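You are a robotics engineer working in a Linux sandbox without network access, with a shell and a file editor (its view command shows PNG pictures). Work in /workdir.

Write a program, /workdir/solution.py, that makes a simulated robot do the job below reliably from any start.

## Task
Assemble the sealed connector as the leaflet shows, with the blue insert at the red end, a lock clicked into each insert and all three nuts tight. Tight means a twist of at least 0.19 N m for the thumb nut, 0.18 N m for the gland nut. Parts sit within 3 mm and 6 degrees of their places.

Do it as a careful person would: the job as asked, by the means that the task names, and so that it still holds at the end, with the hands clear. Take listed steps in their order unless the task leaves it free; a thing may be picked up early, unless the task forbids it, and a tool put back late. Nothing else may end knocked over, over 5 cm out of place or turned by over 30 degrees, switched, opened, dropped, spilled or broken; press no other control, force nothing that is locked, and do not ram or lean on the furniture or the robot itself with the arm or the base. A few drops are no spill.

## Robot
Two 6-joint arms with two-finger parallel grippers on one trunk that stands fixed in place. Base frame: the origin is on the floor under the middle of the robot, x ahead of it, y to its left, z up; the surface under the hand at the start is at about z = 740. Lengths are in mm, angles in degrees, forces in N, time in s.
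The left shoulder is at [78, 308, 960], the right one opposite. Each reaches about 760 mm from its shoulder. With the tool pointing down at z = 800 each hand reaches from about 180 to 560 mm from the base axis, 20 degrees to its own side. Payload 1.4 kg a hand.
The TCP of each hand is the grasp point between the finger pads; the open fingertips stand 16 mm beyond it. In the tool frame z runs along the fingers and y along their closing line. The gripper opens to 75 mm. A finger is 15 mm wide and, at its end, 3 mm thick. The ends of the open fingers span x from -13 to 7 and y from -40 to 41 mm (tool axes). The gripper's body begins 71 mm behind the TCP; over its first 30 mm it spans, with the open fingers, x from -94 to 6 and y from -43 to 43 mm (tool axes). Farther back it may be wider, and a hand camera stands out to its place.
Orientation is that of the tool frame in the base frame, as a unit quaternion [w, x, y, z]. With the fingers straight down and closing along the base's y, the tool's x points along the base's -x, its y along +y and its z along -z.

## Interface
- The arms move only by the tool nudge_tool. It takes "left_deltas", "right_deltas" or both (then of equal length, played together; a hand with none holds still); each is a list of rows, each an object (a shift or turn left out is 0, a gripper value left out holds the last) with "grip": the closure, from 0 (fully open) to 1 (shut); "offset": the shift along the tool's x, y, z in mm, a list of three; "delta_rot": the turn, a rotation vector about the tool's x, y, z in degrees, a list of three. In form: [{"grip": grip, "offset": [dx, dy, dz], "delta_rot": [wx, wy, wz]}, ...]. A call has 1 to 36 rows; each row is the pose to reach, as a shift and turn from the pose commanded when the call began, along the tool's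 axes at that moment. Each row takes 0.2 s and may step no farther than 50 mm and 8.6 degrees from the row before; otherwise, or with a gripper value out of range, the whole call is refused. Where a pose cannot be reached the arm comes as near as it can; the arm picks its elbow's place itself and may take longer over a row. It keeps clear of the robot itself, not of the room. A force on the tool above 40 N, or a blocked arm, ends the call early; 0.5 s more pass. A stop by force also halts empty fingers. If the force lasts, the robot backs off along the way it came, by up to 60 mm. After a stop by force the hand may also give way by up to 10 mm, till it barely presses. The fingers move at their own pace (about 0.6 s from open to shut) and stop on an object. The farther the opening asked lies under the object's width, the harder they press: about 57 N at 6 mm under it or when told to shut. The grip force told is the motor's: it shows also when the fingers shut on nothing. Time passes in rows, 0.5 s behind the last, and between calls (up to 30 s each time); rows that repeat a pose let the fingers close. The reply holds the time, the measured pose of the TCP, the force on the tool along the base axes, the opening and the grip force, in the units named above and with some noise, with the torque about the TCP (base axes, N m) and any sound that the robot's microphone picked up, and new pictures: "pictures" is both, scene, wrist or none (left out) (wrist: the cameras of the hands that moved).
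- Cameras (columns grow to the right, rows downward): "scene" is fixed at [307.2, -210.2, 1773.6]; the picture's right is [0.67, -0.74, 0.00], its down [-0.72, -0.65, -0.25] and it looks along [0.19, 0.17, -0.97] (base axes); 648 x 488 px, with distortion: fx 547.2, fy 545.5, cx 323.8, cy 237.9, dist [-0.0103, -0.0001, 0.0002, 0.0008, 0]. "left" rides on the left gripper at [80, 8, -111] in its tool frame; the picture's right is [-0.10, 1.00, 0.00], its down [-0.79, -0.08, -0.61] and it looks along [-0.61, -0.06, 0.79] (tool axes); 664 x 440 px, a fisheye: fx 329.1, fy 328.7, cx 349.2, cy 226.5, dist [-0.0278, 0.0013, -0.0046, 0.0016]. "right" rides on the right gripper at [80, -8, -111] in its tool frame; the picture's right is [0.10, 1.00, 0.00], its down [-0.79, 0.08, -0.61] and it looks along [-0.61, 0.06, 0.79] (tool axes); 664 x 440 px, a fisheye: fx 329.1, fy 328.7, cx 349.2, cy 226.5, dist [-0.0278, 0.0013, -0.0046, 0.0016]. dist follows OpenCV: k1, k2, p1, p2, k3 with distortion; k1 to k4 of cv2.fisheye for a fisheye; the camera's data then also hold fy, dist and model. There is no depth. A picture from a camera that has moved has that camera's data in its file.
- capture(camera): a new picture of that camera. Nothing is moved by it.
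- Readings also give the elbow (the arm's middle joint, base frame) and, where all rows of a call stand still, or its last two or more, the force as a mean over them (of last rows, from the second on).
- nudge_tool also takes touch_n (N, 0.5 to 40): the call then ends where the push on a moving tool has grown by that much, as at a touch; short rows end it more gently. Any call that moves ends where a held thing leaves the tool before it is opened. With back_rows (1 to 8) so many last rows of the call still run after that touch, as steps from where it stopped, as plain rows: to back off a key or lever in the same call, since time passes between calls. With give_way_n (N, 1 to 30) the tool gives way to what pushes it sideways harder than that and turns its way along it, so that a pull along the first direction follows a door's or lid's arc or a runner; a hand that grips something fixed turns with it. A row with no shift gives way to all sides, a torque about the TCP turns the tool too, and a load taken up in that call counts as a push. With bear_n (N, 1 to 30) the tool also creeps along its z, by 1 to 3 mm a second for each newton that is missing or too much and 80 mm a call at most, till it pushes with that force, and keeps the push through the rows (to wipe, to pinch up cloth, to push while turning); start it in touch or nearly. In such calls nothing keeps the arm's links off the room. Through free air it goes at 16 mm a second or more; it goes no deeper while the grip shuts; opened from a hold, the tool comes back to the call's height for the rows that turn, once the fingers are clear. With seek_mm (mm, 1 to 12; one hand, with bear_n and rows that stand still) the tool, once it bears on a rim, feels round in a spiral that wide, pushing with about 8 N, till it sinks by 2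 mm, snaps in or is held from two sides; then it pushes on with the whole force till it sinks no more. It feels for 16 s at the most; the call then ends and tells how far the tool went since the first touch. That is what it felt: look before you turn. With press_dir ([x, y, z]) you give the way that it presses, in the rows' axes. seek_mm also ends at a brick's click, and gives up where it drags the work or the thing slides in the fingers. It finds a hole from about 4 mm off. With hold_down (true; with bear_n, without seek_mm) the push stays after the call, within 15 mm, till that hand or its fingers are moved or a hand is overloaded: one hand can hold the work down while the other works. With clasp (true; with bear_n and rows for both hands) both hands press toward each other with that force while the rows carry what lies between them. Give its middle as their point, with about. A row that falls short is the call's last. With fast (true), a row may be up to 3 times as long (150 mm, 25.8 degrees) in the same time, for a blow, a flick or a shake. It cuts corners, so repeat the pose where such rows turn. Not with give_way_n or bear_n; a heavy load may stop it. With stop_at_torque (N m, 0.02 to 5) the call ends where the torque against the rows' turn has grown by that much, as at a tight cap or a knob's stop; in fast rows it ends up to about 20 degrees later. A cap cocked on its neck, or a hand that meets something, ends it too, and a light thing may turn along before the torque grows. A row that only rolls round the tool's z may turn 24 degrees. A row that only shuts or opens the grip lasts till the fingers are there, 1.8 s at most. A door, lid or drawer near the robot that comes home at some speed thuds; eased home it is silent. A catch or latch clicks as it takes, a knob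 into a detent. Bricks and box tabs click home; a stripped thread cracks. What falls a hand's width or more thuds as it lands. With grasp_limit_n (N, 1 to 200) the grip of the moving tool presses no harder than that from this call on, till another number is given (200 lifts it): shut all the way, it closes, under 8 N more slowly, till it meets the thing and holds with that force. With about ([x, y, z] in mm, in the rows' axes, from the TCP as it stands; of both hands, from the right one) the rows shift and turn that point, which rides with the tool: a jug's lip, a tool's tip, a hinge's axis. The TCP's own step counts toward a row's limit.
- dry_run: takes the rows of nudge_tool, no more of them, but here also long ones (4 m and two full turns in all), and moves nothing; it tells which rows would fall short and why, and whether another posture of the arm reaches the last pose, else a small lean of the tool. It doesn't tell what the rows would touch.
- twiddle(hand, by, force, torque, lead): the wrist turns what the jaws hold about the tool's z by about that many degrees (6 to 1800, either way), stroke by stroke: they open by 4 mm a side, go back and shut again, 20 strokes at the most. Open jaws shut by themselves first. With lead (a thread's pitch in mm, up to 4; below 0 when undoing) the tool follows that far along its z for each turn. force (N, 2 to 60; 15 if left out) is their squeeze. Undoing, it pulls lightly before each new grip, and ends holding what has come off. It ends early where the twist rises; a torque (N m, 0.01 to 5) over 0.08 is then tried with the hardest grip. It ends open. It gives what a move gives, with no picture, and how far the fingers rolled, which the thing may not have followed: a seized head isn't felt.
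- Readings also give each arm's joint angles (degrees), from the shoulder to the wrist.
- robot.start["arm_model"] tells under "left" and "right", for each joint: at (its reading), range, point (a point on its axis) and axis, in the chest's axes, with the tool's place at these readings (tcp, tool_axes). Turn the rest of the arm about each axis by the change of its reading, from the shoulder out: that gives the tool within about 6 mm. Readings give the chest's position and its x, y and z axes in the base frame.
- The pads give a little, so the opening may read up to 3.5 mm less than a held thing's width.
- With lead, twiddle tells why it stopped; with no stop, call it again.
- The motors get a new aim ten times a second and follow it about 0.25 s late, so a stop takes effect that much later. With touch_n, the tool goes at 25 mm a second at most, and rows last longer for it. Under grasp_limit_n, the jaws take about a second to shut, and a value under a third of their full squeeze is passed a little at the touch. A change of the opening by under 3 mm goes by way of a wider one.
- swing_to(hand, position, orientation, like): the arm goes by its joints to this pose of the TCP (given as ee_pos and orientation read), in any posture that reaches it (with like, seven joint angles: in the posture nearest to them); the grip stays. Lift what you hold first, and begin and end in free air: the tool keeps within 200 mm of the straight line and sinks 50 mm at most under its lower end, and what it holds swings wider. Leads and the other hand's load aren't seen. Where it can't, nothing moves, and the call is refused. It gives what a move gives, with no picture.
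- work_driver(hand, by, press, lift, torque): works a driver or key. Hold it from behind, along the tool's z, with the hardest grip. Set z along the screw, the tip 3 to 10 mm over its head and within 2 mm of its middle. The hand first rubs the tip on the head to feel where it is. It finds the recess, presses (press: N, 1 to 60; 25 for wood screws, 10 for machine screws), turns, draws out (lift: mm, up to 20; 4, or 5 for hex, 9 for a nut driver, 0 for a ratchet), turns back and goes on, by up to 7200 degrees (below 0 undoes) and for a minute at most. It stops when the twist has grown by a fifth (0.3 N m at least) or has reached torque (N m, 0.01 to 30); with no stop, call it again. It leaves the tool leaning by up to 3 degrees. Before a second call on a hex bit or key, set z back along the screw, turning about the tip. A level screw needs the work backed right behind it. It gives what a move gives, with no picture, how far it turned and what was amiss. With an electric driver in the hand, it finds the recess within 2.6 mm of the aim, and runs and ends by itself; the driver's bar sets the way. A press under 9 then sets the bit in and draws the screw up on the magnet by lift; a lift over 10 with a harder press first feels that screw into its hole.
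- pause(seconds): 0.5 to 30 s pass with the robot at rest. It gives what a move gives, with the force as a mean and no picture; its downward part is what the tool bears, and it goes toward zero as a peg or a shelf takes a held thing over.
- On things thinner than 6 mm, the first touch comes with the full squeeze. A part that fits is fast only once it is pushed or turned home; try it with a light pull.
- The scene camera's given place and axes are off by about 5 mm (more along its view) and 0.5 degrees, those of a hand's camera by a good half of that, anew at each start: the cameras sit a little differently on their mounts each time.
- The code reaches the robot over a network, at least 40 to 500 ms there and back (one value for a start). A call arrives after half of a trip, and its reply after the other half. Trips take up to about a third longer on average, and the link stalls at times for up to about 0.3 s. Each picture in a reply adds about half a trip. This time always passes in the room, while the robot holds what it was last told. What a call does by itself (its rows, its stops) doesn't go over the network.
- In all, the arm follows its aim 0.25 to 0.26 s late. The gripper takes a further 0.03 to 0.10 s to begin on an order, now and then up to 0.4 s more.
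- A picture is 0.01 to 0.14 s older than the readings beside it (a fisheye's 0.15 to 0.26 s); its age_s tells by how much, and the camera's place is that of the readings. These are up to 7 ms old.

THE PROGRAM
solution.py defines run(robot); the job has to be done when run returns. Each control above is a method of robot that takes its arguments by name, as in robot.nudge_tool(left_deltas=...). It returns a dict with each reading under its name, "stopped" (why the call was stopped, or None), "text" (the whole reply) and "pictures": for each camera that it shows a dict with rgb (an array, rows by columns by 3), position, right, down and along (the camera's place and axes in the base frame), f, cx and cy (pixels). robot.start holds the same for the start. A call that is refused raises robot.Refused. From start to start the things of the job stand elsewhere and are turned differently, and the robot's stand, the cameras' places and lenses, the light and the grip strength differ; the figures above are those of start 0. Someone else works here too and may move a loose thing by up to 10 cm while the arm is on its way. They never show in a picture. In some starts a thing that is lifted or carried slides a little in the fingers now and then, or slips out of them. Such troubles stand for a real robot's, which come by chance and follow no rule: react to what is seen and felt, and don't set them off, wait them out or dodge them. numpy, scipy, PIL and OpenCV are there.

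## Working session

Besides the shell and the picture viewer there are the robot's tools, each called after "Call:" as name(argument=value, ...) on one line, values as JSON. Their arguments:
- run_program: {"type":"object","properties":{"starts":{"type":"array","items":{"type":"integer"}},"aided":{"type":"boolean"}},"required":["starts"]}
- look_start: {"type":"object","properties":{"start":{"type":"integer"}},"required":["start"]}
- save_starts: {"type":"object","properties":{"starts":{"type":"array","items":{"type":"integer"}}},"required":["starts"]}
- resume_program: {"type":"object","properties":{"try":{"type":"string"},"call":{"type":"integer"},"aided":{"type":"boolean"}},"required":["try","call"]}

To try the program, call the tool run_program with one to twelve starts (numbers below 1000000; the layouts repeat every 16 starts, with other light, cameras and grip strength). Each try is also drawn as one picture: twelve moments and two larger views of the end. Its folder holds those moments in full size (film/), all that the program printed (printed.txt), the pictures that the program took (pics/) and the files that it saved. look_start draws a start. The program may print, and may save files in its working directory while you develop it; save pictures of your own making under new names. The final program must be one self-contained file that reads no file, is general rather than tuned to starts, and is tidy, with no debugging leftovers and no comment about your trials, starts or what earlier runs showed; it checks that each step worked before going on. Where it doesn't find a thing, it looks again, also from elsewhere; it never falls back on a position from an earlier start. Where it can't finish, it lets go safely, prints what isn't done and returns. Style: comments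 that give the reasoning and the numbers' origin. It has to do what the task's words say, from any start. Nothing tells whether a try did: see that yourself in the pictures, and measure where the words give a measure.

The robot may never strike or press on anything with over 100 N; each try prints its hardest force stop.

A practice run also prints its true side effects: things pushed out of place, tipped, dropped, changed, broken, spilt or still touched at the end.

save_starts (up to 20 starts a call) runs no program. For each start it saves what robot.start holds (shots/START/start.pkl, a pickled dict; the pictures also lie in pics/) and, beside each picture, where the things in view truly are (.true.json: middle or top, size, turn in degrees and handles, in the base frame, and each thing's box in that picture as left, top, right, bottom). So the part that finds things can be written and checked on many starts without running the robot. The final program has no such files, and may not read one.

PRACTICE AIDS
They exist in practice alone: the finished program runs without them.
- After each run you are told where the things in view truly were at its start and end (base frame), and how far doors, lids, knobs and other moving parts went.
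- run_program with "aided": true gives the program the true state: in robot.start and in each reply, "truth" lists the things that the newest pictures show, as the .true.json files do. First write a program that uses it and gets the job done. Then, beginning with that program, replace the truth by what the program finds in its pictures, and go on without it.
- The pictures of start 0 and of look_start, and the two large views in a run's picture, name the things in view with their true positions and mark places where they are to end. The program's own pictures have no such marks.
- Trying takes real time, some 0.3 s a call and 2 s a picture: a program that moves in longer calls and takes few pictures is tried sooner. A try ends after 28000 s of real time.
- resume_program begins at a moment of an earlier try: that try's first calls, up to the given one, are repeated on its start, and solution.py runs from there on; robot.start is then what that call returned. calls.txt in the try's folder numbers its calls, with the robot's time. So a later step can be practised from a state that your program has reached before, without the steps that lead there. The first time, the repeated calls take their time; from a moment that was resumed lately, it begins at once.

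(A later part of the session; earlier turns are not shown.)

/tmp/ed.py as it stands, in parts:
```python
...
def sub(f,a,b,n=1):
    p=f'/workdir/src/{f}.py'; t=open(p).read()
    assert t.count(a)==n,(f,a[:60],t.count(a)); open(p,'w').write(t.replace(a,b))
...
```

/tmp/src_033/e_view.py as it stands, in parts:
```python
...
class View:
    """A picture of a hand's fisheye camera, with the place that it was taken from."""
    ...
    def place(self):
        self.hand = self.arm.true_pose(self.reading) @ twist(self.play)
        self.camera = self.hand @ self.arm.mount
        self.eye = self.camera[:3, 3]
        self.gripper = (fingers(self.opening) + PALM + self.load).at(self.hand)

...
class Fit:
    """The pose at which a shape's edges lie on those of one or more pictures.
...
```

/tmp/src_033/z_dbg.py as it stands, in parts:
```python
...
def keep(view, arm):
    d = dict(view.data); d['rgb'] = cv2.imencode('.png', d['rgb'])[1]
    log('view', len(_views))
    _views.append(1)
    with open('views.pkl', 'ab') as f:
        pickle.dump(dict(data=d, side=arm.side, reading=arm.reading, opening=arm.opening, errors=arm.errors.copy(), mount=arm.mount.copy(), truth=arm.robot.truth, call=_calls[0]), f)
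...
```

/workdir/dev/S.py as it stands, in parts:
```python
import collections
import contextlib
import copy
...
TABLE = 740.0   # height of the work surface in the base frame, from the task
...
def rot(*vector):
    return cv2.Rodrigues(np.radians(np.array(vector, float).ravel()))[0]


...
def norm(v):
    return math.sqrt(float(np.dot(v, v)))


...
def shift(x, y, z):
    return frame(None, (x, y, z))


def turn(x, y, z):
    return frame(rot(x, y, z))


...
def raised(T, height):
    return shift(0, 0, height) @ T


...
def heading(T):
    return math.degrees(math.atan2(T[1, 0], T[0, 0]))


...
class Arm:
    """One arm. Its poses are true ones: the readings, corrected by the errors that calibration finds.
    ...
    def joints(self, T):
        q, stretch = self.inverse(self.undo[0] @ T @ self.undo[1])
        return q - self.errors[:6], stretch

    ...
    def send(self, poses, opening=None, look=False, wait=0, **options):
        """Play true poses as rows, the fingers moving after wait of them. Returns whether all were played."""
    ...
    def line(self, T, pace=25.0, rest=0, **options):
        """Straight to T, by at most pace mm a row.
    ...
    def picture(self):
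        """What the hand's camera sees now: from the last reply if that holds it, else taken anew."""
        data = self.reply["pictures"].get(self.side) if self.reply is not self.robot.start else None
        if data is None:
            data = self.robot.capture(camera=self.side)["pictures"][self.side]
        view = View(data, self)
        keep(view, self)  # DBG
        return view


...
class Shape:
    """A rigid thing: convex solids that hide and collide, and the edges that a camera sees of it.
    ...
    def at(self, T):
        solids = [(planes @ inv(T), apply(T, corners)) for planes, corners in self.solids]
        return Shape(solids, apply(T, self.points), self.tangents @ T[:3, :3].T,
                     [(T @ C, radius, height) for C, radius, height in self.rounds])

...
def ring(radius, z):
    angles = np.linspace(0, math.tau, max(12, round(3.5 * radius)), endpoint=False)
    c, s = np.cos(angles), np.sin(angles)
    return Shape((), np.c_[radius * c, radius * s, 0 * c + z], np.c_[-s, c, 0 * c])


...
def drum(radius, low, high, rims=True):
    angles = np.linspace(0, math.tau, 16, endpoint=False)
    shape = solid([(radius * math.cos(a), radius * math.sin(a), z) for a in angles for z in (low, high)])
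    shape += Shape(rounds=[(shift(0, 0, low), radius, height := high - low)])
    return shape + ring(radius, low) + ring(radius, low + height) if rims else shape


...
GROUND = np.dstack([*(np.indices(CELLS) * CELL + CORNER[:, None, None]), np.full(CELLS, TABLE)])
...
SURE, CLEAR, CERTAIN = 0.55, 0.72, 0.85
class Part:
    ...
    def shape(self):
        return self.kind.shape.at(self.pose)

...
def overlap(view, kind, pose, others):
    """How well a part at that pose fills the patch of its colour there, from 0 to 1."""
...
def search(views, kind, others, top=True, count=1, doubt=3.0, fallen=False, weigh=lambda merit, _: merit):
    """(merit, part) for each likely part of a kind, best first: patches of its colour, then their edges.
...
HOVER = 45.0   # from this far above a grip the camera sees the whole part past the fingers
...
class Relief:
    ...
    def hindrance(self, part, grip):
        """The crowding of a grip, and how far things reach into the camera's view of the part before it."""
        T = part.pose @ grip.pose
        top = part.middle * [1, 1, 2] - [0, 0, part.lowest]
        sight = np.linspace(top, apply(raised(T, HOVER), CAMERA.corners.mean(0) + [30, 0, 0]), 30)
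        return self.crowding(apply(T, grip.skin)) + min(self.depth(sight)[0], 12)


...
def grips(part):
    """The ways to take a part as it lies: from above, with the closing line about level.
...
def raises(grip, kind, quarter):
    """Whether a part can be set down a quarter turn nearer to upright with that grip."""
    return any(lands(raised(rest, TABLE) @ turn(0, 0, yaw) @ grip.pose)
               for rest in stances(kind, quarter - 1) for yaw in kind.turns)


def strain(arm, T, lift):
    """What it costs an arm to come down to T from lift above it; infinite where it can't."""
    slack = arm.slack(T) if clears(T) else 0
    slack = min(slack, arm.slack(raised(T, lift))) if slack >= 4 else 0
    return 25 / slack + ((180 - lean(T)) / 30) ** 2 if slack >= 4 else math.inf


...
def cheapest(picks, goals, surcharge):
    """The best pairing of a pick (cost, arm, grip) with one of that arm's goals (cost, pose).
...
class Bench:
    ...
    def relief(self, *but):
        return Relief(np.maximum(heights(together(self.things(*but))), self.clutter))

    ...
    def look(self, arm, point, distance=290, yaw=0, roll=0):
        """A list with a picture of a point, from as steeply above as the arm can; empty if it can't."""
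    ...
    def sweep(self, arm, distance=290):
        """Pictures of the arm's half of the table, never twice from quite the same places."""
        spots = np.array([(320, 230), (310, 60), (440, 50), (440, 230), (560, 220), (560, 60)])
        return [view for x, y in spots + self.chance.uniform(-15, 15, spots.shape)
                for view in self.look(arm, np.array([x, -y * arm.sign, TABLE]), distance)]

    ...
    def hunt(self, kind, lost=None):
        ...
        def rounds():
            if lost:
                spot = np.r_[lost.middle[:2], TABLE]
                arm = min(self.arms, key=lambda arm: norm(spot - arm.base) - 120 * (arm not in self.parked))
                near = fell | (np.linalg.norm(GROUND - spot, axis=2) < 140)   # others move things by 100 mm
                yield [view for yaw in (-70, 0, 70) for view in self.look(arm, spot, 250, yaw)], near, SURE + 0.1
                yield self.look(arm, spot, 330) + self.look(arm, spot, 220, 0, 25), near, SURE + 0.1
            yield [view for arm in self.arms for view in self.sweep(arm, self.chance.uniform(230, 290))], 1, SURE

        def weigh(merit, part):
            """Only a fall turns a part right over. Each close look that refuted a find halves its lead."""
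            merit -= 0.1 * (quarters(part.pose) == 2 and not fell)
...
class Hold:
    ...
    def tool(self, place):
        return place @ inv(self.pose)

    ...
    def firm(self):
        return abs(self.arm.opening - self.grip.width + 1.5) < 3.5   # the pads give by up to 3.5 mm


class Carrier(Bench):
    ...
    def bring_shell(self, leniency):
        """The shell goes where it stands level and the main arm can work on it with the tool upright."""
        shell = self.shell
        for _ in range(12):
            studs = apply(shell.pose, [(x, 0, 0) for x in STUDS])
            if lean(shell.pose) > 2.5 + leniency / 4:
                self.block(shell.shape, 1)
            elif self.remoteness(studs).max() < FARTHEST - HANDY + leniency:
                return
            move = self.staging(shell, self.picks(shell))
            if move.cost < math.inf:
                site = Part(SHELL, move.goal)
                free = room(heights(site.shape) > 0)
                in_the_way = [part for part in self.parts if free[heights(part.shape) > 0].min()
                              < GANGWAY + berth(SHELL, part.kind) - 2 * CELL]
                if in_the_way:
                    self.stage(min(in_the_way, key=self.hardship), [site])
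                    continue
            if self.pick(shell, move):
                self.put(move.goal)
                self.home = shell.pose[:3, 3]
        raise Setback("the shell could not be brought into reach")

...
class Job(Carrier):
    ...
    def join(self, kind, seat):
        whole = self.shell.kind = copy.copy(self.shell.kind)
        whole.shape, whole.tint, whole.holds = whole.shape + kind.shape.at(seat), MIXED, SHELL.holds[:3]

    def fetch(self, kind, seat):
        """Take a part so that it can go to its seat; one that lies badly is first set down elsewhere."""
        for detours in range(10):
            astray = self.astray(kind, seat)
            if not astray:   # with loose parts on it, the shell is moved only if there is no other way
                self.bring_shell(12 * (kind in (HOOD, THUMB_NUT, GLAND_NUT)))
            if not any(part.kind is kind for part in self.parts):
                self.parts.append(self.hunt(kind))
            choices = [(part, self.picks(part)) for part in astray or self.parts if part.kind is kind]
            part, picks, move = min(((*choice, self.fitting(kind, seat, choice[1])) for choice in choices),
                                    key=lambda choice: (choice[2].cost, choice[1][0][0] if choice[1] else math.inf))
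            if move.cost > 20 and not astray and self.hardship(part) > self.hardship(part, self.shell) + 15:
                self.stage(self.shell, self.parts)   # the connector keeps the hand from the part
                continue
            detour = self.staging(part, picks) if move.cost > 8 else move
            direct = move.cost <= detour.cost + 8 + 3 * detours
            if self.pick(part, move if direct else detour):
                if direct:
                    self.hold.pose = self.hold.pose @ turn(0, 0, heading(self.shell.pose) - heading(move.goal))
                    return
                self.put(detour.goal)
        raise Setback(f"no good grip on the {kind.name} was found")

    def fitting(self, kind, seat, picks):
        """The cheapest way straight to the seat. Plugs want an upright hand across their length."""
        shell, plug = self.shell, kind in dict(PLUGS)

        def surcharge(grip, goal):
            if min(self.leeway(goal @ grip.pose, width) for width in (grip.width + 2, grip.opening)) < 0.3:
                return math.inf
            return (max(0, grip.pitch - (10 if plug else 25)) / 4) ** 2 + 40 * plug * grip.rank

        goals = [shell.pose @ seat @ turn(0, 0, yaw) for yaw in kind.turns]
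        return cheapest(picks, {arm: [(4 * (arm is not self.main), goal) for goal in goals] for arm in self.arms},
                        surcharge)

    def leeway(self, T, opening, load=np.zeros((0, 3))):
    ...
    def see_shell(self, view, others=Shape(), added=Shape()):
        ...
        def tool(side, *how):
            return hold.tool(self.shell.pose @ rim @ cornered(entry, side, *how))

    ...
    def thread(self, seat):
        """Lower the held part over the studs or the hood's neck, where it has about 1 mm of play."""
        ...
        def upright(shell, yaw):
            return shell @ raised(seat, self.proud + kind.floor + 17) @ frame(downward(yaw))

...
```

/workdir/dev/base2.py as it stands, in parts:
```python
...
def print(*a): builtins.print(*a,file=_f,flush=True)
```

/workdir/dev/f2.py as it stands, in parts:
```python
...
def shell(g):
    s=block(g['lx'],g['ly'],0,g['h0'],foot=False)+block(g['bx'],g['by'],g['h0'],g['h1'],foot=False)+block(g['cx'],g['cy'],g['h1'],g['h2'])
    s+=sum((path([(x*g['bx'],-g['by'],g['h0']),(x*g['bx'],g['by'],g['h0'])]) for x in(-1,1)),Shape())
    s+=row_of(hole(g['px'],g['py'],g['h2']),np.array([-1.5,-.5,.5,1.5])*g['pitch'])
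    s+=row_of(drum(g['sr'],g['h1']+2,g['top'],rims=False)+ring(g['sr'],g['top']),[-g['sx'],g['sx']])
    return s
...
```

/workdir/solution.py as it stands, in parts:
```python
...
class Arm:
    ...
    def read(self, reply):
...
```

```bash
cd /workdir; awk 'length>110{print FILENAME":"FNR": "length": "$0}' src/[a-k]*.py | grep -v '# DBG'; echo; awk 'length>100' solution.py | wc -l; grep -n "DBG" src/[a-k]*.py | cut -c1-170
```

```text
src/f_calib.py:69: 116:             J = np.kron(np.eye(2), s.view.camera[:3, :3].T) @ np.c_[-np.r_[lever[:3] + swing, lever[3:]], np.eye(6)]
src/g_find.py:113: 111:     return max(((fit.score * min(1, trust + overlap(view, kind, fit.pose, others)), fit.pose) for fit in fits),
src/i_look.py:124: 113:                 yield [view for yaw in (-70, 0, 70) for view in self.look(arm, spot, 250, yaw)], near, SURE + 0.1
src/i_look.py:126: 113:             yield [view for arm in self.arms for view in self.sweep(arm, self.chance.uniform(230, 290))], 1, SURE
src/i_look.py:139: 115:             found = search(views, kind, others, where * zone, fallen=bool(self.main), weigh=weigh) if views else []
src/j_carry.py:95: 113:             next_grips = [grip for grip in grips(Part(kind, raised(rest, TABLE))) if raises(grip, kind, quarter)]
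src/j_carry.py:113: 114:         efforts = [(min(strain(arm, part.pose @ grip.pose, HOVER) for arm in self.arms), grip) for grip in choice]
src/j_carry.py:213: 115:         free = all(arm.line(hold.tool(raised(goal, height)), pace) and hold.place[2, 3] < goal[2, 3] + height + 4.5
src/k_job.py:128: 116:                                     key=lambda choice: (choice[2].cost, choice[1][0][0] if choice[1] else math.inf))
src/k_job.py:136: 111:                     self.hold.pose = self.hold.pose @ turn(0, 0, heading(self.shell.pose) - heading(move.goal))
src/k_job.py:151: 114:         return cheapest(picks, {arm: [(4 * (arm is not self.main), goal) for goal in goals] for arm in self.arms},
src/k_job.py:184: 113:         more = (view for yaw in (50, -50) for view in self.look(self.main, (shell.pose @ seat)[:3, 3], 200, yaw))
src/k_job.py:186: 111:             with contextlib.suppress(Setback):   # the part may hide the shell, so both are first fitted as one
src/k_job.py:188: 115:                 fit = max((Fit([view], kind.shape, shell.pose @ raised(seat, height), [0.3, 0.3, 3, 0.7, 0.7, 0.5],
src/k_job.py:300: 112:             self.shell.pose = self.shell.pose @ shift(*rot(0, 0, 137.5 * attempt) @ [1.2 * (attempt > 1), 0, 0])
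src/k_job.py:335: 113:         first = min(range(0, 360, 2), key=lambda yaw: abs(arm.joints(upright(self.shell.pose, yaw))[0][5] + 100))
src/k_job.py:368: 111:             rows = 36 if self.proud < thread.pitch else 20   # slowly near the end, as a stop takes effect late
src/k_job.py:369: 114:             free = arm.send([raised(tool(share), -sink - 0.5 * share) for share in np.arange(1, rows + 1) / rows],
src/k_job.py:408: 111:     print("Not done: " + "; ".join(undone) if undone else "The connector is assembled and its nuts are tight.")

141
src/b_arm.py:125:        log(self.side[0], len(rows), 'at', self.pose[:3, 3].round(1), 'err', untwist(inv(frame(None, poses[-1][:3, 3])) @ self.pose @ frame(poses[-1][:3,
src/b_arm.py:175:        keep(view, self)  # DBG
src/f_calib.py:22:    log('MOUNT', round(fit.score, 2), untwist(fit.pose).round(1))  # DBG
src/g_find.py:237:        log('FOUND', kind.name, [(round(m, 2), *p.pose[:3, 3].round().tolist(), round(lean(p.pose))) for m, p in new[:count + 1]])  # DBG
src/i_look.py:140:            log('HUNT', kind.name, [(round(m, 2), *p.pose[:3, 3].round().tolist(), round(lean(p.pose))) for m, p in found[:3]])  # DBG
src/j_carry.py:148:        log('PICK', part.kind.name, arm.side, 'cost', round(move.cost, 1), 'pitch', grip.pitch, 'w', grip.width, 'at', part.pose[:3, 3].round(), round(
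src/j_carry.py:149:        snapshot(self)  # DBG
src/j_carry.py:183:        log('CONFIRM', part.kind.name, round(merit, 2), untwist(inv(part.pose) @ pose).round(1), truth(view, part))  # DBG
src/j_carry.py:203:        log('HAND', round(still.score, 2), round(slid.score, 2), fit.seen, (apply(inv(view.hand) @ fit.pose, fit.pivot) - apply(hold.pose, fit.pivot)).
src/j_carry.py:224:        log('PUT', untwist(inv(goal) @ hold.place).round(1), arm.force.round(1))  # DBG
src/k_job.py:59:                log('TASK', name, attempt)  # DBG
src/k_job.py:64:                log('SETBACK', name, trouble, traceback.format_exc() if not isinstance(trouble, Setback) else '')  # DBG
src/k_job.py:65:                snapshot(self)  # DBG
src/k_job.py:167:            log('SHELL', round(fits[-1].score, 2), fits[-1].seen, untwist(inv(self.shell.pose) @ fits[-1].pose).round(1), self.shell.pose[:2, 3].round(),
src/k_job.py:191:                log('INSPECT', kind.name, round(fit.score, 2), fit.seen, untwist(inv(shell.pose @ seat) @ fit.pose).round(1), truth(view, Part(kind, fit.
src/k_job.py:227:            log('ENTER', side, [round(awkward(s), 1) for s in sides], dip, round(place()[2] + entry.nose, 1), (inv(before) @ self.shell.pose)[:2, 3].roun
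src/k_job.py:249:                log('PUSHED', round(place()[2] + entry.depth, 1), arm.force.round(1), [a.clicks for a in self.arms])  # DBG
src/k_job.py:264:        log('PRESSED', untwist(inv(T) @ arm.pose).round(1), arm.force.round(1), [a.clicks for a in self.arms])  # DBG
src/k_job.py:310:                log('DOWN', round(aim, 1), place().round(1), arm.force.round(1))  # DBG
src/k_job.py:313:                log('SEEK', attempt, place().round(1), arm.force.round(1))  # DBG
src/k_job.py:371:            log('STROKE', round(self.proud, 1), sink, round(turned(), 2), arm.force.round(1), arm.torque, arm.opening)  # DBG
src/k_job.py:399:                log('TIGHTEN', round(share, 2), angle, arm.force.round(1), twists[1:])  # DBG
src/k_job.py:401:        log('TIGHTEN no', round(share, 2), arm.force.round(1), twists[1:])  # DBG
src/k_job.py:406:    robot = Spy(robot)  # DBG
src/k_job.py:409:    log('END', undone)  # DBG
```

```bash
cd /workdir/dev; cat ed.py; cat ../src/z_dbg.py; cat > /tmp/tidy.py <<'EOF'
from ed import *
sub('a_geom','import collections\n','''"""Assembles the sealed connector.

Each hand's camera surveys the table. The parts are found by colour and then by the edges of their
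shapes, and the same pictures calibrate the arms. One part after the other is then picked up,
measured in the fingers against the shell, fitted and checked; the nuts are turned down stroke by
stroke till the twist is firm. After a setback the robot looks again and repeats the step.
"""
import collections
''')
sub('b_arm','''        view = View(data, self)
        keep(view, self)  # DBG
        return view
''','''        return View(data, self)
''')
sub('c_model','''    shape += Shape(rounds=[(shift(0, 0, low), radius, height := high - low)])
    return shape + ring(radius, low) + ring(radius, low + height) if rims else shape
''','''    shape += Shape(rounds=[(shift(0, 0, low), radius, high - low)])
    return shape + ring(radius, low) + ring(radius, high) if rims else shape
''')
sub('f_calib','''            J = np.kron(np.eye(2), s.view.camera[:3, :3].T) @ np.c_[-np.r_[lever[:3] + swing, lever[3:]], np.eye(6)]
''','''            to_camera = np.kron(np.eye(2), s.view.camera[:3, :3].T)
            J = to_camera @ np.c_[-np.r_[lever[:3] + swing, lever[3:]], np.eye(6)]
''')
sub('g_find','''    return max(((fit.score * min(1, trust + overlap(view, kind, fit.pose, others)), fit.pose) for fit in fits),
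               key=lambda pair: pair[0])
''','''    merits = [fit.score * min(1, trust + overlap(view, kind, fit.pose, others)) for fit in fits]
    return max(merits), fits[np.argmax(merits)].pose
''')
sub('i_look','''                near = fell | (np.linalg.norm(GROUND - spot, axis=2) < 140)   # others move things by 100 mm
                yield [view for yaw in (-70, 0, 70) for view in self.look(arm, spot, 250, yaw)], near, SURE + 0.1
                yield self.look(arm, spot, 330) + self.look(arm, spot, 220, 0, 25), near, SURE + 0.1
            yield [view for arm in self.arms for view in self.sweep(arm, self.chance.uniform(230, 290))], 1, SURE
''','''                near = fell | (np.linalg.norm(GROUND - spot, axis=2) < 140)   # others move things by 100 mm
                around = [view for yaw in (-70, 0, 70) for view in self.look(arm, spot, 250, yaw)]
                yield around, near, SURE + 0.1
                yield self.look(arm, spot, 330) + self.look(arm, spot, 220, 0, 25), near, SURE + 0.1
            swept = [view for arm in self.arms for view in self.sweep(arm, self.chance.uniform(230, 290))]
            yield swept, True, SURE
''')
sub('i_look','''            found = search(views, kind, others, where * zone, fallen=bool(self.main), weigh=weigh) if views else []
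''','''            found = views and search(views, kind, others, where * zone, fallen=bool(self.main), weigh=weigh)
''')
sub('j_carry','''            next_grips = [grip for grip in grips(Part(kind, raised(rest, TABLE))) if raises(grip, kind, quarter)]
''','''            resting = Part(kind, raised(rest, TABLE))
            next_grips = [grip for grip in grips(resting) if raises(grip, kind, quarter)]
''')
sub('j_carry','''        efforts = [(min(strain(arm, part.pose @ grip.pose, HOVER) for arm in self.arms), grip) for grip in choice]
        return min((effort + relief.hindrance(part, grip) for effort, grip in efforts if effort < math.inf),
                   default=math.inf)
''','''        """What the cheapest of some grips on a part costs, with either arm."""
        efforts = [min(strain(arm, part.pose @ grip.pose, HOVER) for arm in self.arms) for grip in choice]
        return min((effort + relief.hindrance(part, grip) for effort, grip in zip(efforts, choice)
                    if effort < math.inf), default=math.inf)
''')
sub('j_carry','''        free = all(arm.line(hold.tool(raised(goal, height)), pace) and hold.place[2, 3] < goal[2, 3] + height + 4.5
                   for height, pace in ((22, 9), (10, 6), (5, 3)))
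''','''        free = all(arm.line(hold.tool(raised(goal, z)), pace) and hold.place[2, 3] < goal[2, 3] + z + 4.5
                   for z, pace in ((22, 9), (10, 6), (5, 3)))
''')
sub('k_job','''            choices = [(part, self.picks(part)) for part in astray or self.parts if part.kind is kind]
            part, picks, move = min(((*choice, self.fitting(kind, seat, choice[1])) for choice in choices),
                                    key=lambda choice: (choice[2].cost, choice[1][0][0] if choice[1] else math.inf))
''','''            ways = {part: self.picks(part) for part in astray or self.parts if part.kind is kind}
            moves = {part: self.fitting(kind, seat, picks) for part, picks in ways.items()}
            part = min(ways, key=lambda part: (moves[part].cost, ways[part][0][0] if ways[part] else math.inf))
            picks, move = ways[part], moves[part]
''')
sub('k_job','''                if direct:
                    self.hold.pose = self.hold.pose @ turn(0, 0, heading(self.shell.pose) - heading(move.goal))
                    return
''','''                if direct:   # the part is the same after that turn, which spares the wrist
                    self.hold.pose = self.hold.pose @ turn(0, 0, heading(self.shell.pose) - heading(move.goal))
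                    return
'''.replace("self.hold.pose = self.hold.pose @ turn(0, 0, heading(self.shell.pose) - heading(move.goal))","spin = heading(self.shell.pose) - heading(move.goal)\n                    self.hold.pose = self.hold.pose @ turn(0, 0, spin)"))
sub('k_job','''        goals = [shell.pose @ seat @ turn(0, 0, yaw) for yaw in kind.turns]
        return cheapest(picks, {arm: [(4 * (arm is not self.main), goal) for goal in goals] for arm in self.arms},
                        surcharge)
''','''        goals = {arm: [(4 * (arm is not self.main), shell.pose @ seat @ turn(0, 0, yaw)) for yaw in kind.turns]
                 for arm in self.arms}
        return cheapest(picks, goals, surcharge)
''')
sub('k_job','''        shell = self.shell
        more = (view for yaw in (50, -50) for view in self.look(self.main, (shell.pose @ seat)[:3, 3], 200, yaw))
        for view in itertools.chain(views, more):
            with contextlib.suppress(Setback):   # the part may hide the shell, so both are first fitted as one
                self.see_shell(view, added=kind.shape.at(raised(seat, likely)))
                fit = max((Fit([view], kind.shape, shell.pose @ raised(seat, height), [0.3, 0.3, 3, 0.7, 0.7, 0.5],
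''','''        shell, spread = self.shell, [0.3, 0.3, 3, 0.7, 0.7, 0.5]
        more = (view for yaw in (50, -50)
                for view in self.look(self.main, (shell.pose @ seat)[:3, 3], 200, yaw))
        for view in itertools.chain(views, more):
            with contextlib.suppress(Setback):
                # The part may hide the shell, so both are first fitted as one.
                self.see_shell(view, added=kind.shape.at(raised(seat, likely)))
                fit = max((Fit([view], kind.shape, shell.pose @ raised(seat, height), spread,
''')
sub('k_job','''            self.shell.pose = self.shell.pose @ shift(*rot(0, 0, 137.5 * attempt) @ [1.2 * (attempt > 1), 0, 0])
''','''            aside = rot(0, 0, 137.5 * attempt) @ [1.2 * (attempt > 1), 0, 0]
            self.shell.pose = self.shell.pose @ shift(*aside)
''')
sub('k_job','''        first = min(range(0, 360, 2), key=lambda yaw: abs(arm.joints(upright(self.shell.pose, yaw))[0][5] + 100))
''','''        first = min(range(0, 360, 2),   # a stroke begins near one end of the wrist's roll
                    key=lambda yaw: abs(arm.joints(upright(self.shell.pose, yaw))[0][5] + 100))
''')
sub('k_job','''            rows = 36 if self.proud < thread.pitch else 20   # slowly near the end, as a stop takes effect late
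            free = arm.send([raised(tool(share), -sink - 0.5 * share) for share in np.arange(1, rows + 1) / rows],
                            stop_at_torque=0.15)
''','''            rows = 36 if self.proud < thread.pitch else 20   # slowly near the end: a stop takes effect late
            stroke = [raised(tool(share), -sink - 0.5 * share) for share in np.arange(1, rows + 1) / rows]
            free = arm.send(stroke, stop_at_torque=0.15)
''')
sub('k_job','''    print("Not done: " + "; ".join(undone) if undone else "The connector is assembled and its nuts are tight.")
''','''    if undone:
        print("Not done: " + "; ".join(undone))
    else:
        print("The connector is assembled and its nuts are tight.")
''')
EOF
cp -r ../src /tmp/src_pre_tidy; cp /tmp/tidy.py tidy1.py; python tidy1.py; cat >> ../src/z_dbg.py <<'EOF'


_picture = Arm.picture
def _kept(self):
    view = _picture(self)
    keep(view, self)
    return view
Arm.picture = _kept
EOF
cd ..; tail -c 200 src/d_parts.py; head -c 100 src/e_view.py; awk 'length>110{print FILENAME":"FNR": "length": "$0}' src/[a-k]*.py | grep -v '# DBG'
```

```text
import sys
def sub(f,a,b,n=1):
    p=f'/workdir/src/{f}.py'; t=open(p).read()
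    assert t.count(a)==n,(f,a[:60],t.count(a)); open(p,'w').write(t.replace(a,b))
def between(f,a,b,new):
    p=f'/workdir/src/{f}.py'; t=open(p).read()
    assert t.count(a)==1,(f,a,t.count(a)); i=t.index(a); j=t.index(b,i+1) if b else len(t); open(p,'w').write(t[:i]+new+t[j:])
import pickle, time, traceback, os
_out = open('out.txt', 'w') if not os.environ.get('OFFLINE') else None
_t0 = time.time(); _views = []; _calls = [0]
np.set_printoptions(suppress=True, linewidth=200)
def log(*a):
    print(f'[{_calls[0]}]', *a, file=_out, flush=True)
_plain = ('_ee_pos', '_orientation', '_wrist_force', '_ft_torque', '_grip_width', '_gripper_force', '_joint angles', '_elbow', 'chest ', 'time_s', 'mean force', 'joints allow')
def extra(r):
    return ' | '.join(l[:330] for l in r['text'].split('\n') if not any(k in l.split(':')[0] for k in _plain))
def keep(view, arm):
    d = dict(view.data); d['rgb'] = cv2.imencode('.png', d['rgb'])[1]
    log('view', len(_views))
    _views.append(1)
    with open('views.pkl', 'ab') as f:
        pickle.dump(dict(data=d, side=arm.side, reading=arm.reading, opening=arm.opening, errors=arm.errors.copy(), mount=arm.mount.copy(), truth=arm.robot.truth, call=_calls[0]), f)
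class Spy:
    def __init__(s, r):
        s.r = r; s.start = r.start; s.Refused = r.Refused; s.truth = r.start.get('truth')
        pickle.dump(r.start, open('start.pkl', 'wb'))
    def __getattr__(s, n):
        def f(**k):
            _calls[0] += 1
            r = getattr(s.r, n)(**k)
            s.truth = r.get('truth', s.truth)
            return r
        return f

def truth(view, part):
    T = [t for t in view.arm.robot.truth or [] if part.kind.name.split()[0] in t['name'] and (part.kind.name != 'gasket' or t['name'] == 'gasket')]
    if not T: return ''
    t = min(T, key=lambda t: norm(np.array(t['centre']) - part.middle))
    return f"TRUE {t['centre']} yaw {t['yaw']} tilt {t['tilt']} foot {t['foot_top_z'][0]}"


def snapshot(j):
    if _out is None or j.shell is None: return
    with open('states.pkl', 'ab') as f:
        pickle.dump(dict(call=_calls[0], shell=j.shell.pose, parts=[(p.kind.name, p.pose) for p in j.parts], hold=j.hold and (j.hold.part.kind.name, j.hold.pose),
                         clutter=cv2.imencode('.png', j.clutter.astype(np.uint8))[1], top=cv2.imencode('.png', j.top.astype(np.uint8))[1], main=j.main and j.main.side, failed=list(j.failed),
                         errors=[a.errors for a in j.arms], mount=[a.mount for a in j.arms], colour=[a.table_colour for a in j.arms]), f)

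COVERS = [(GASKET, shift(0, 0, DECK)), (HOOD, shift(0, 0, DECK + GASKET.size[2]))]
NUTS = [(THUMB_NUT, shift(x, 0, 67)) for x in STUDS] + [(GLAND_NUT, shift(0, 0, 67))]
STEPS = PLUGS + COVERS + NUTS

# ---------------------------------------------------------------- seeing

def camera_frame(data):
src/k_job.py:128: 111:             part = min(ways, key=lambda part: (moves[part].cost, ways[part][0][0] if ways[part] else math.inf))
src/k_job.py:152: 111:         goals = {arm: [(4 * (arm is not self.main), shell.pose @ seat @ turn(0, 0, yaw)) for yaw in kind.turns]
```

```bash
cd /workdir/dev; export OMP_NUM_THREADS=1; cat > tidy2.py <<'EOF'
from ed import *
sub('k_job','''            ways = {part: self.picks(part) for part in astray or self.parts if part.kind is kind}
            moves = {part: self.fitting(kind, seat, picks) for part, picks in ways.items()}
            part = min(ways, key=lambda part: (moves[part].cost, ways[part][0][0] if ways[part] else math.inf))
''','''            ways = {part: self.picks(part) for part in astray or self.parts if part.kind is kind}
            moves = {part: self.fitting(kind, seat, picks) for part, picks in ways.items()}
            part = min(ways, key=lambda one: (moves[one].cost, ways[one][0][0] if ways[one] else math.inf))
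''')
sub('k_job','''        goals = {arm: [(4 * (arm is not self.main), shell.pose @ seat @ turn(0, 0, yaw)) for yaw in kind.turns]
                 for arm in self.arms}
''','''        poses = [shell.pose @ seat @ turn(0, 0, yaw) for yaw in kind.turns]
        goals = {arm: [(4 * (arm is not self.main), pose) for pose in poses] for arm in self.arms}
''')
sub('k_job','the part is the same after that turn, which spares the wrist',"the part is alike after that turn, so count it as lying the seat's way round")
p='/workdir/src/e_view.py'; t=open(p).read(); open(p,'w').write('\n'+t)
EOF
python tidy2.py; python build.py lib; (timeout 300 python smoke.py 1 3 2>&1 | tail -3) & (timeout 300 python smoke.py 2 8 2>&1 | tail -3); wait; python build.py final; awk 'length>110' ../solution.py; grep -n -i "dbg\|log(\|snapshot\|truth\|open(" ../solution.py | grep -v "np.log"; grep -n -B3 "^# -----" ../solution.py | head -80; cat q6.py
```

```text
tighten the gland nut: the gland nut does not get tight at its seat
tighten the gland nut: smoke
[] 850
tighten the thumb nut: the thumb nut does not get tight at its seat
fit the gland nut: the gland nut stands 9 mm too high
[] 647
24-    """A step did not work; the job looks again and tries once more."""
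25-
26-
27:# ---------------------------------------------------------------- geometry
--
114-    return rot(0, 0, yaw) @ rot(0, -pitch, 0) @ rot(roll, 0, 0) @ np.diag([-1.0, 1.0, -1.0])
115-
116-
117:# ---------------------------------------------------------------- arms
--
288-        return View(data, self)
289-
290-
291:# ---------------------------------------------------------------- shapes
--
516-STEPS = PLUGS + COVERS + NUTS
517-
518-
519:# ---------------------------------------------------------------- seeing
--
792-    return best
793-
794-
795:# ---------------------------------------------------------------- calibration
--
876-            part.pose = shift(*centre) @ twist(step[index[part]]) @ shift(*-centre) @ part.pose
877-
878-
879:# ---------------------------------------------------------------- finding
--
1121-    return shell, parts, top
1122-
1123-
1124:# ---------------------------------------------------------------- planning
--
1263-    return best
1264-
1265-
1266:# ---------------------------------------------------------------- looking round
--
1418-            raise
1419-
1420-
1421:# ---------------------------------------------------------------- picking and placing
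--
1691-            self.put(move.goal)
1692-
1693-
1694:# ---------------------------------------------------------------- fitting
# replay all hunts of runs with the present code
from R import *
import re
for run in sys.argv[1:]:
    lines=open(f'/workdir/runs/{run}/out.txt').read().split('\n')
    vs=[];seen=0;last=None
    for l in lines:
        m=re.match(r'\[(\d+)\] (\w+) ?(.*)',l)
        if not m: continue
        c,tag,rest=int(m[1]),m[2],m[3]
        if tag=='view': vs.append(int(rest))
        elif tag=='PICK':
            at=np.array(re.search(r'at \[([^]]*)\]',rest)[1].split(),float); to=np.array(re.search(r'to \[([^]]*)\]',rest)[1].split(),float); last=at; vs=[]
        elif tag=='PUT': last=to
        elif tag in('CONFIRM','SETBACK','HAND','FOUND'): vs=[]
        elif tag=='HUNT' and vs and last is not None:
            seen+=1
            if seen>6: break
            name=rest.split(' [')[0]; kind=KINDS[name]
            j=job(run,c-1); 
            n=13-len(j.parts)
            if c>400: j=job(run,c-1,joined=min(n,12))
            if name=='shell': continue
            lost=min((p for p in j.parts if p.kind is kind),key=lambda p:min(norm(p.pose[:2,3]-at[:2]),norm(p.pose[:2,3]-last[:2])))
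            lost.pose=shift(*(last-lost.pose[:3,3])*[1,1,0])@lost.pose
            V=pics(run,j,vs); it=iter(V)
            j.look=lambda *a,**k:[v for v in [next(it,None)] if v]
            out=[]; S.log=lambda *a:out.append(str(a[2]).replace('np.float64',''))
            try: j.hunt(kind,lost)
            except Setback as e: out.append(str(e))
            print(run,c,name,len(vs),'near',last,'\n   was',rest.replace('np.float64','')[len(name):],'\n   now',out[0], '...' if len(out)>1 else '',out[-1] if len(out)>1 else '',flush=True)
```

```bash
cd /workdir/dev; export OMP_NUM_THREADS=1; ls ../runs | tail -14; cat R.py; timeout 250 python q6.py $(ls ../runs | grep 033 | grep 47) 2>&1 | tail -12 | cut -c1-220
```

```text
032_start31
033_start19
033_start21
033_start23
033_start24
033_start32
033_start34
033_start36
033_start38
033_start43
033_start44
033_start45
033_start47
tmp
# rebuild the job's state at a call of a run
from H import *
KINDS={k.name:k for k in [SHELL,LOCK,GASKET,HOOD,THUMB_NUT,GLAND_NUT]+INSERTS}
def states(run):
    f=open(f'/workdir/runs/{run}/states.pkl','rb')
    while True:
        try: yield pickle.load(f)
        except EOFError: return
def job(run,call,joined=0):
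    s=[s for s in states(run) if s['call']<=call][-1]
    j=Job(Fake(pickle.load(open(f'/workdir/runs/{run}/start.pkl','rb'))))
    for a,e,m,c in zip(j.arms,s['errors'],s['mount'],s['colour']): a.correct(e); a.mount=m; a.table_colour=c
    j.shell=Part(SHELL,s['shell']); j.parts=[Part(KINDS[n],p) for n,p in s['parts']]
    j.clutter=cv2.imdecode(s['clutter'],0).astype(np.float32); j.top=cv2.imdecode(s['top'],0)>0
    j.main=[a for a in j.arms if a.side==s['main']][0]; j.failed=s['failed']; j.state=s; j.home=j.shell.pose[:3,3]
    for k,seat in STEPS[:joined]: j.join(k,seat)
    return j
def pics(run,j,idx):
    out={}; A={a.side:a for a in j.arms}
    for i,v in enumerate(records(run)):
        if i in idx:
            a=A[v['side']]; a.reading=v['reading']; a.opening=v['opening']
            d=dict(v['data']); d['rgb']=cv2.imdecode(d['rgb'],1); w=View(d,a); w.truth=v['truth']; w.call=v['call']; out[i]=w
        if i>=max(idx): break
    return [out[i] for i in idx]
def topmap(j,extra=()):
    c=j.clutter; h=heights(together(j.things()))
    im=np.dstack([np.clip(h*3+60*(h>0),0,255),j.top*40,np.clip(c*4+80*(c>0),0,255)]).astype(np.uint8)
    im=cv2.resize(im,None,fx=2,fy=2,interpolation=0)
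    for sh in extra:
        for _,cs in sh.solids: cv2.polylines(im,[cv2.convexHull(((cs[:,:2]-CORNER)[:,::-1]).astype(np.int32))],True,(255,255,255),1)
    return im[60:600,160:1040][::-1,::-1].copy()
S.log=lambda *a:0
033_start47 776 gland nut 3 near [320.   1. 757.] 
   was  [((0.68), 317.0, 19.0, 762.0, 90), ((0.37), 709.0, -168.0, 767.0, 90), ((0.27), 717.0, -6.0, 765.0, 180)] 
   now [((0.62), 317.0, 20.0, 762.0, 90), ((0.22), 249.0, -56.0, 764.0, 90)] ... [((0.62), 317.0, 20.0, 762.0, 90), ((0.37), 706.0, -181.0, 767.0, 90), ((0.21), 721.0, -161.0, 750.0, 1)]
033_start47 781 gland nut 3 near [317.  19. 762.] 
   was  [((0.72), 317.0, 18.0, 761.0, 90), ((0.33), 717.0, -163.0, 744.0, 0), ((0.29), 718.0, -5.0, 765.0, 180)] 
   now [((0.67), 317.0, 18.0, 761.0, 90), ((0.04), 263.0, -71.0, 766.0, 90)]  
033_start47 786 gland nut 3 near [317.  18. 761.] 
   was  [((0.67), 317.0, 19.0, 762.0, 90), ((0.34), 719.0, -168.0, 744.0, 0), ((0.26), 718.0, -27.0, 765.0, 180)] 
   now [((0.63), 317.0, 18.0, 760.0, 90), ((0.14), 259.0, -59.0, 761.0, 90)] ... [((0.63), 317.0, 18.0, 760.0, 90), ((0.34), 719.0, -168.0, 744.0, 0), ((0.25), 717.0, 14.0, 745.0, 0)]
033_start47 791 gland nut 3 near [317.  19. 762.] 
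   was  [((0.69), 318.0, 2.0, 762.0, 90), ((0.36), 718.0, -167.0, 745.0, 0), ((0.31), 719.0, -31.0, 765.0, 180)] 
   now [((0.65), 317.0, 18.0, 760.0, 90), ((0.15), 259.0, -58.0, 759.0, 90)]  
```

```bash
cd /workdir; rm -rf /tmp/src_034; cp -r src /tmp/src_034; cp solution.py /tmp/solution_034.py; python -c "import ast;ast.parse(open('solution.py').read())"; wc solution.py; df -h /workdir | tail -1; free -m
```

```text
  2094  13361 103887 solution.py
/dev/vda        252G  8.2G   73G  11% /
               total        used        free      shared  buff/cache   available
Mem:            3984         377        3228          13         631        3607
Swap:              0           0           0
```

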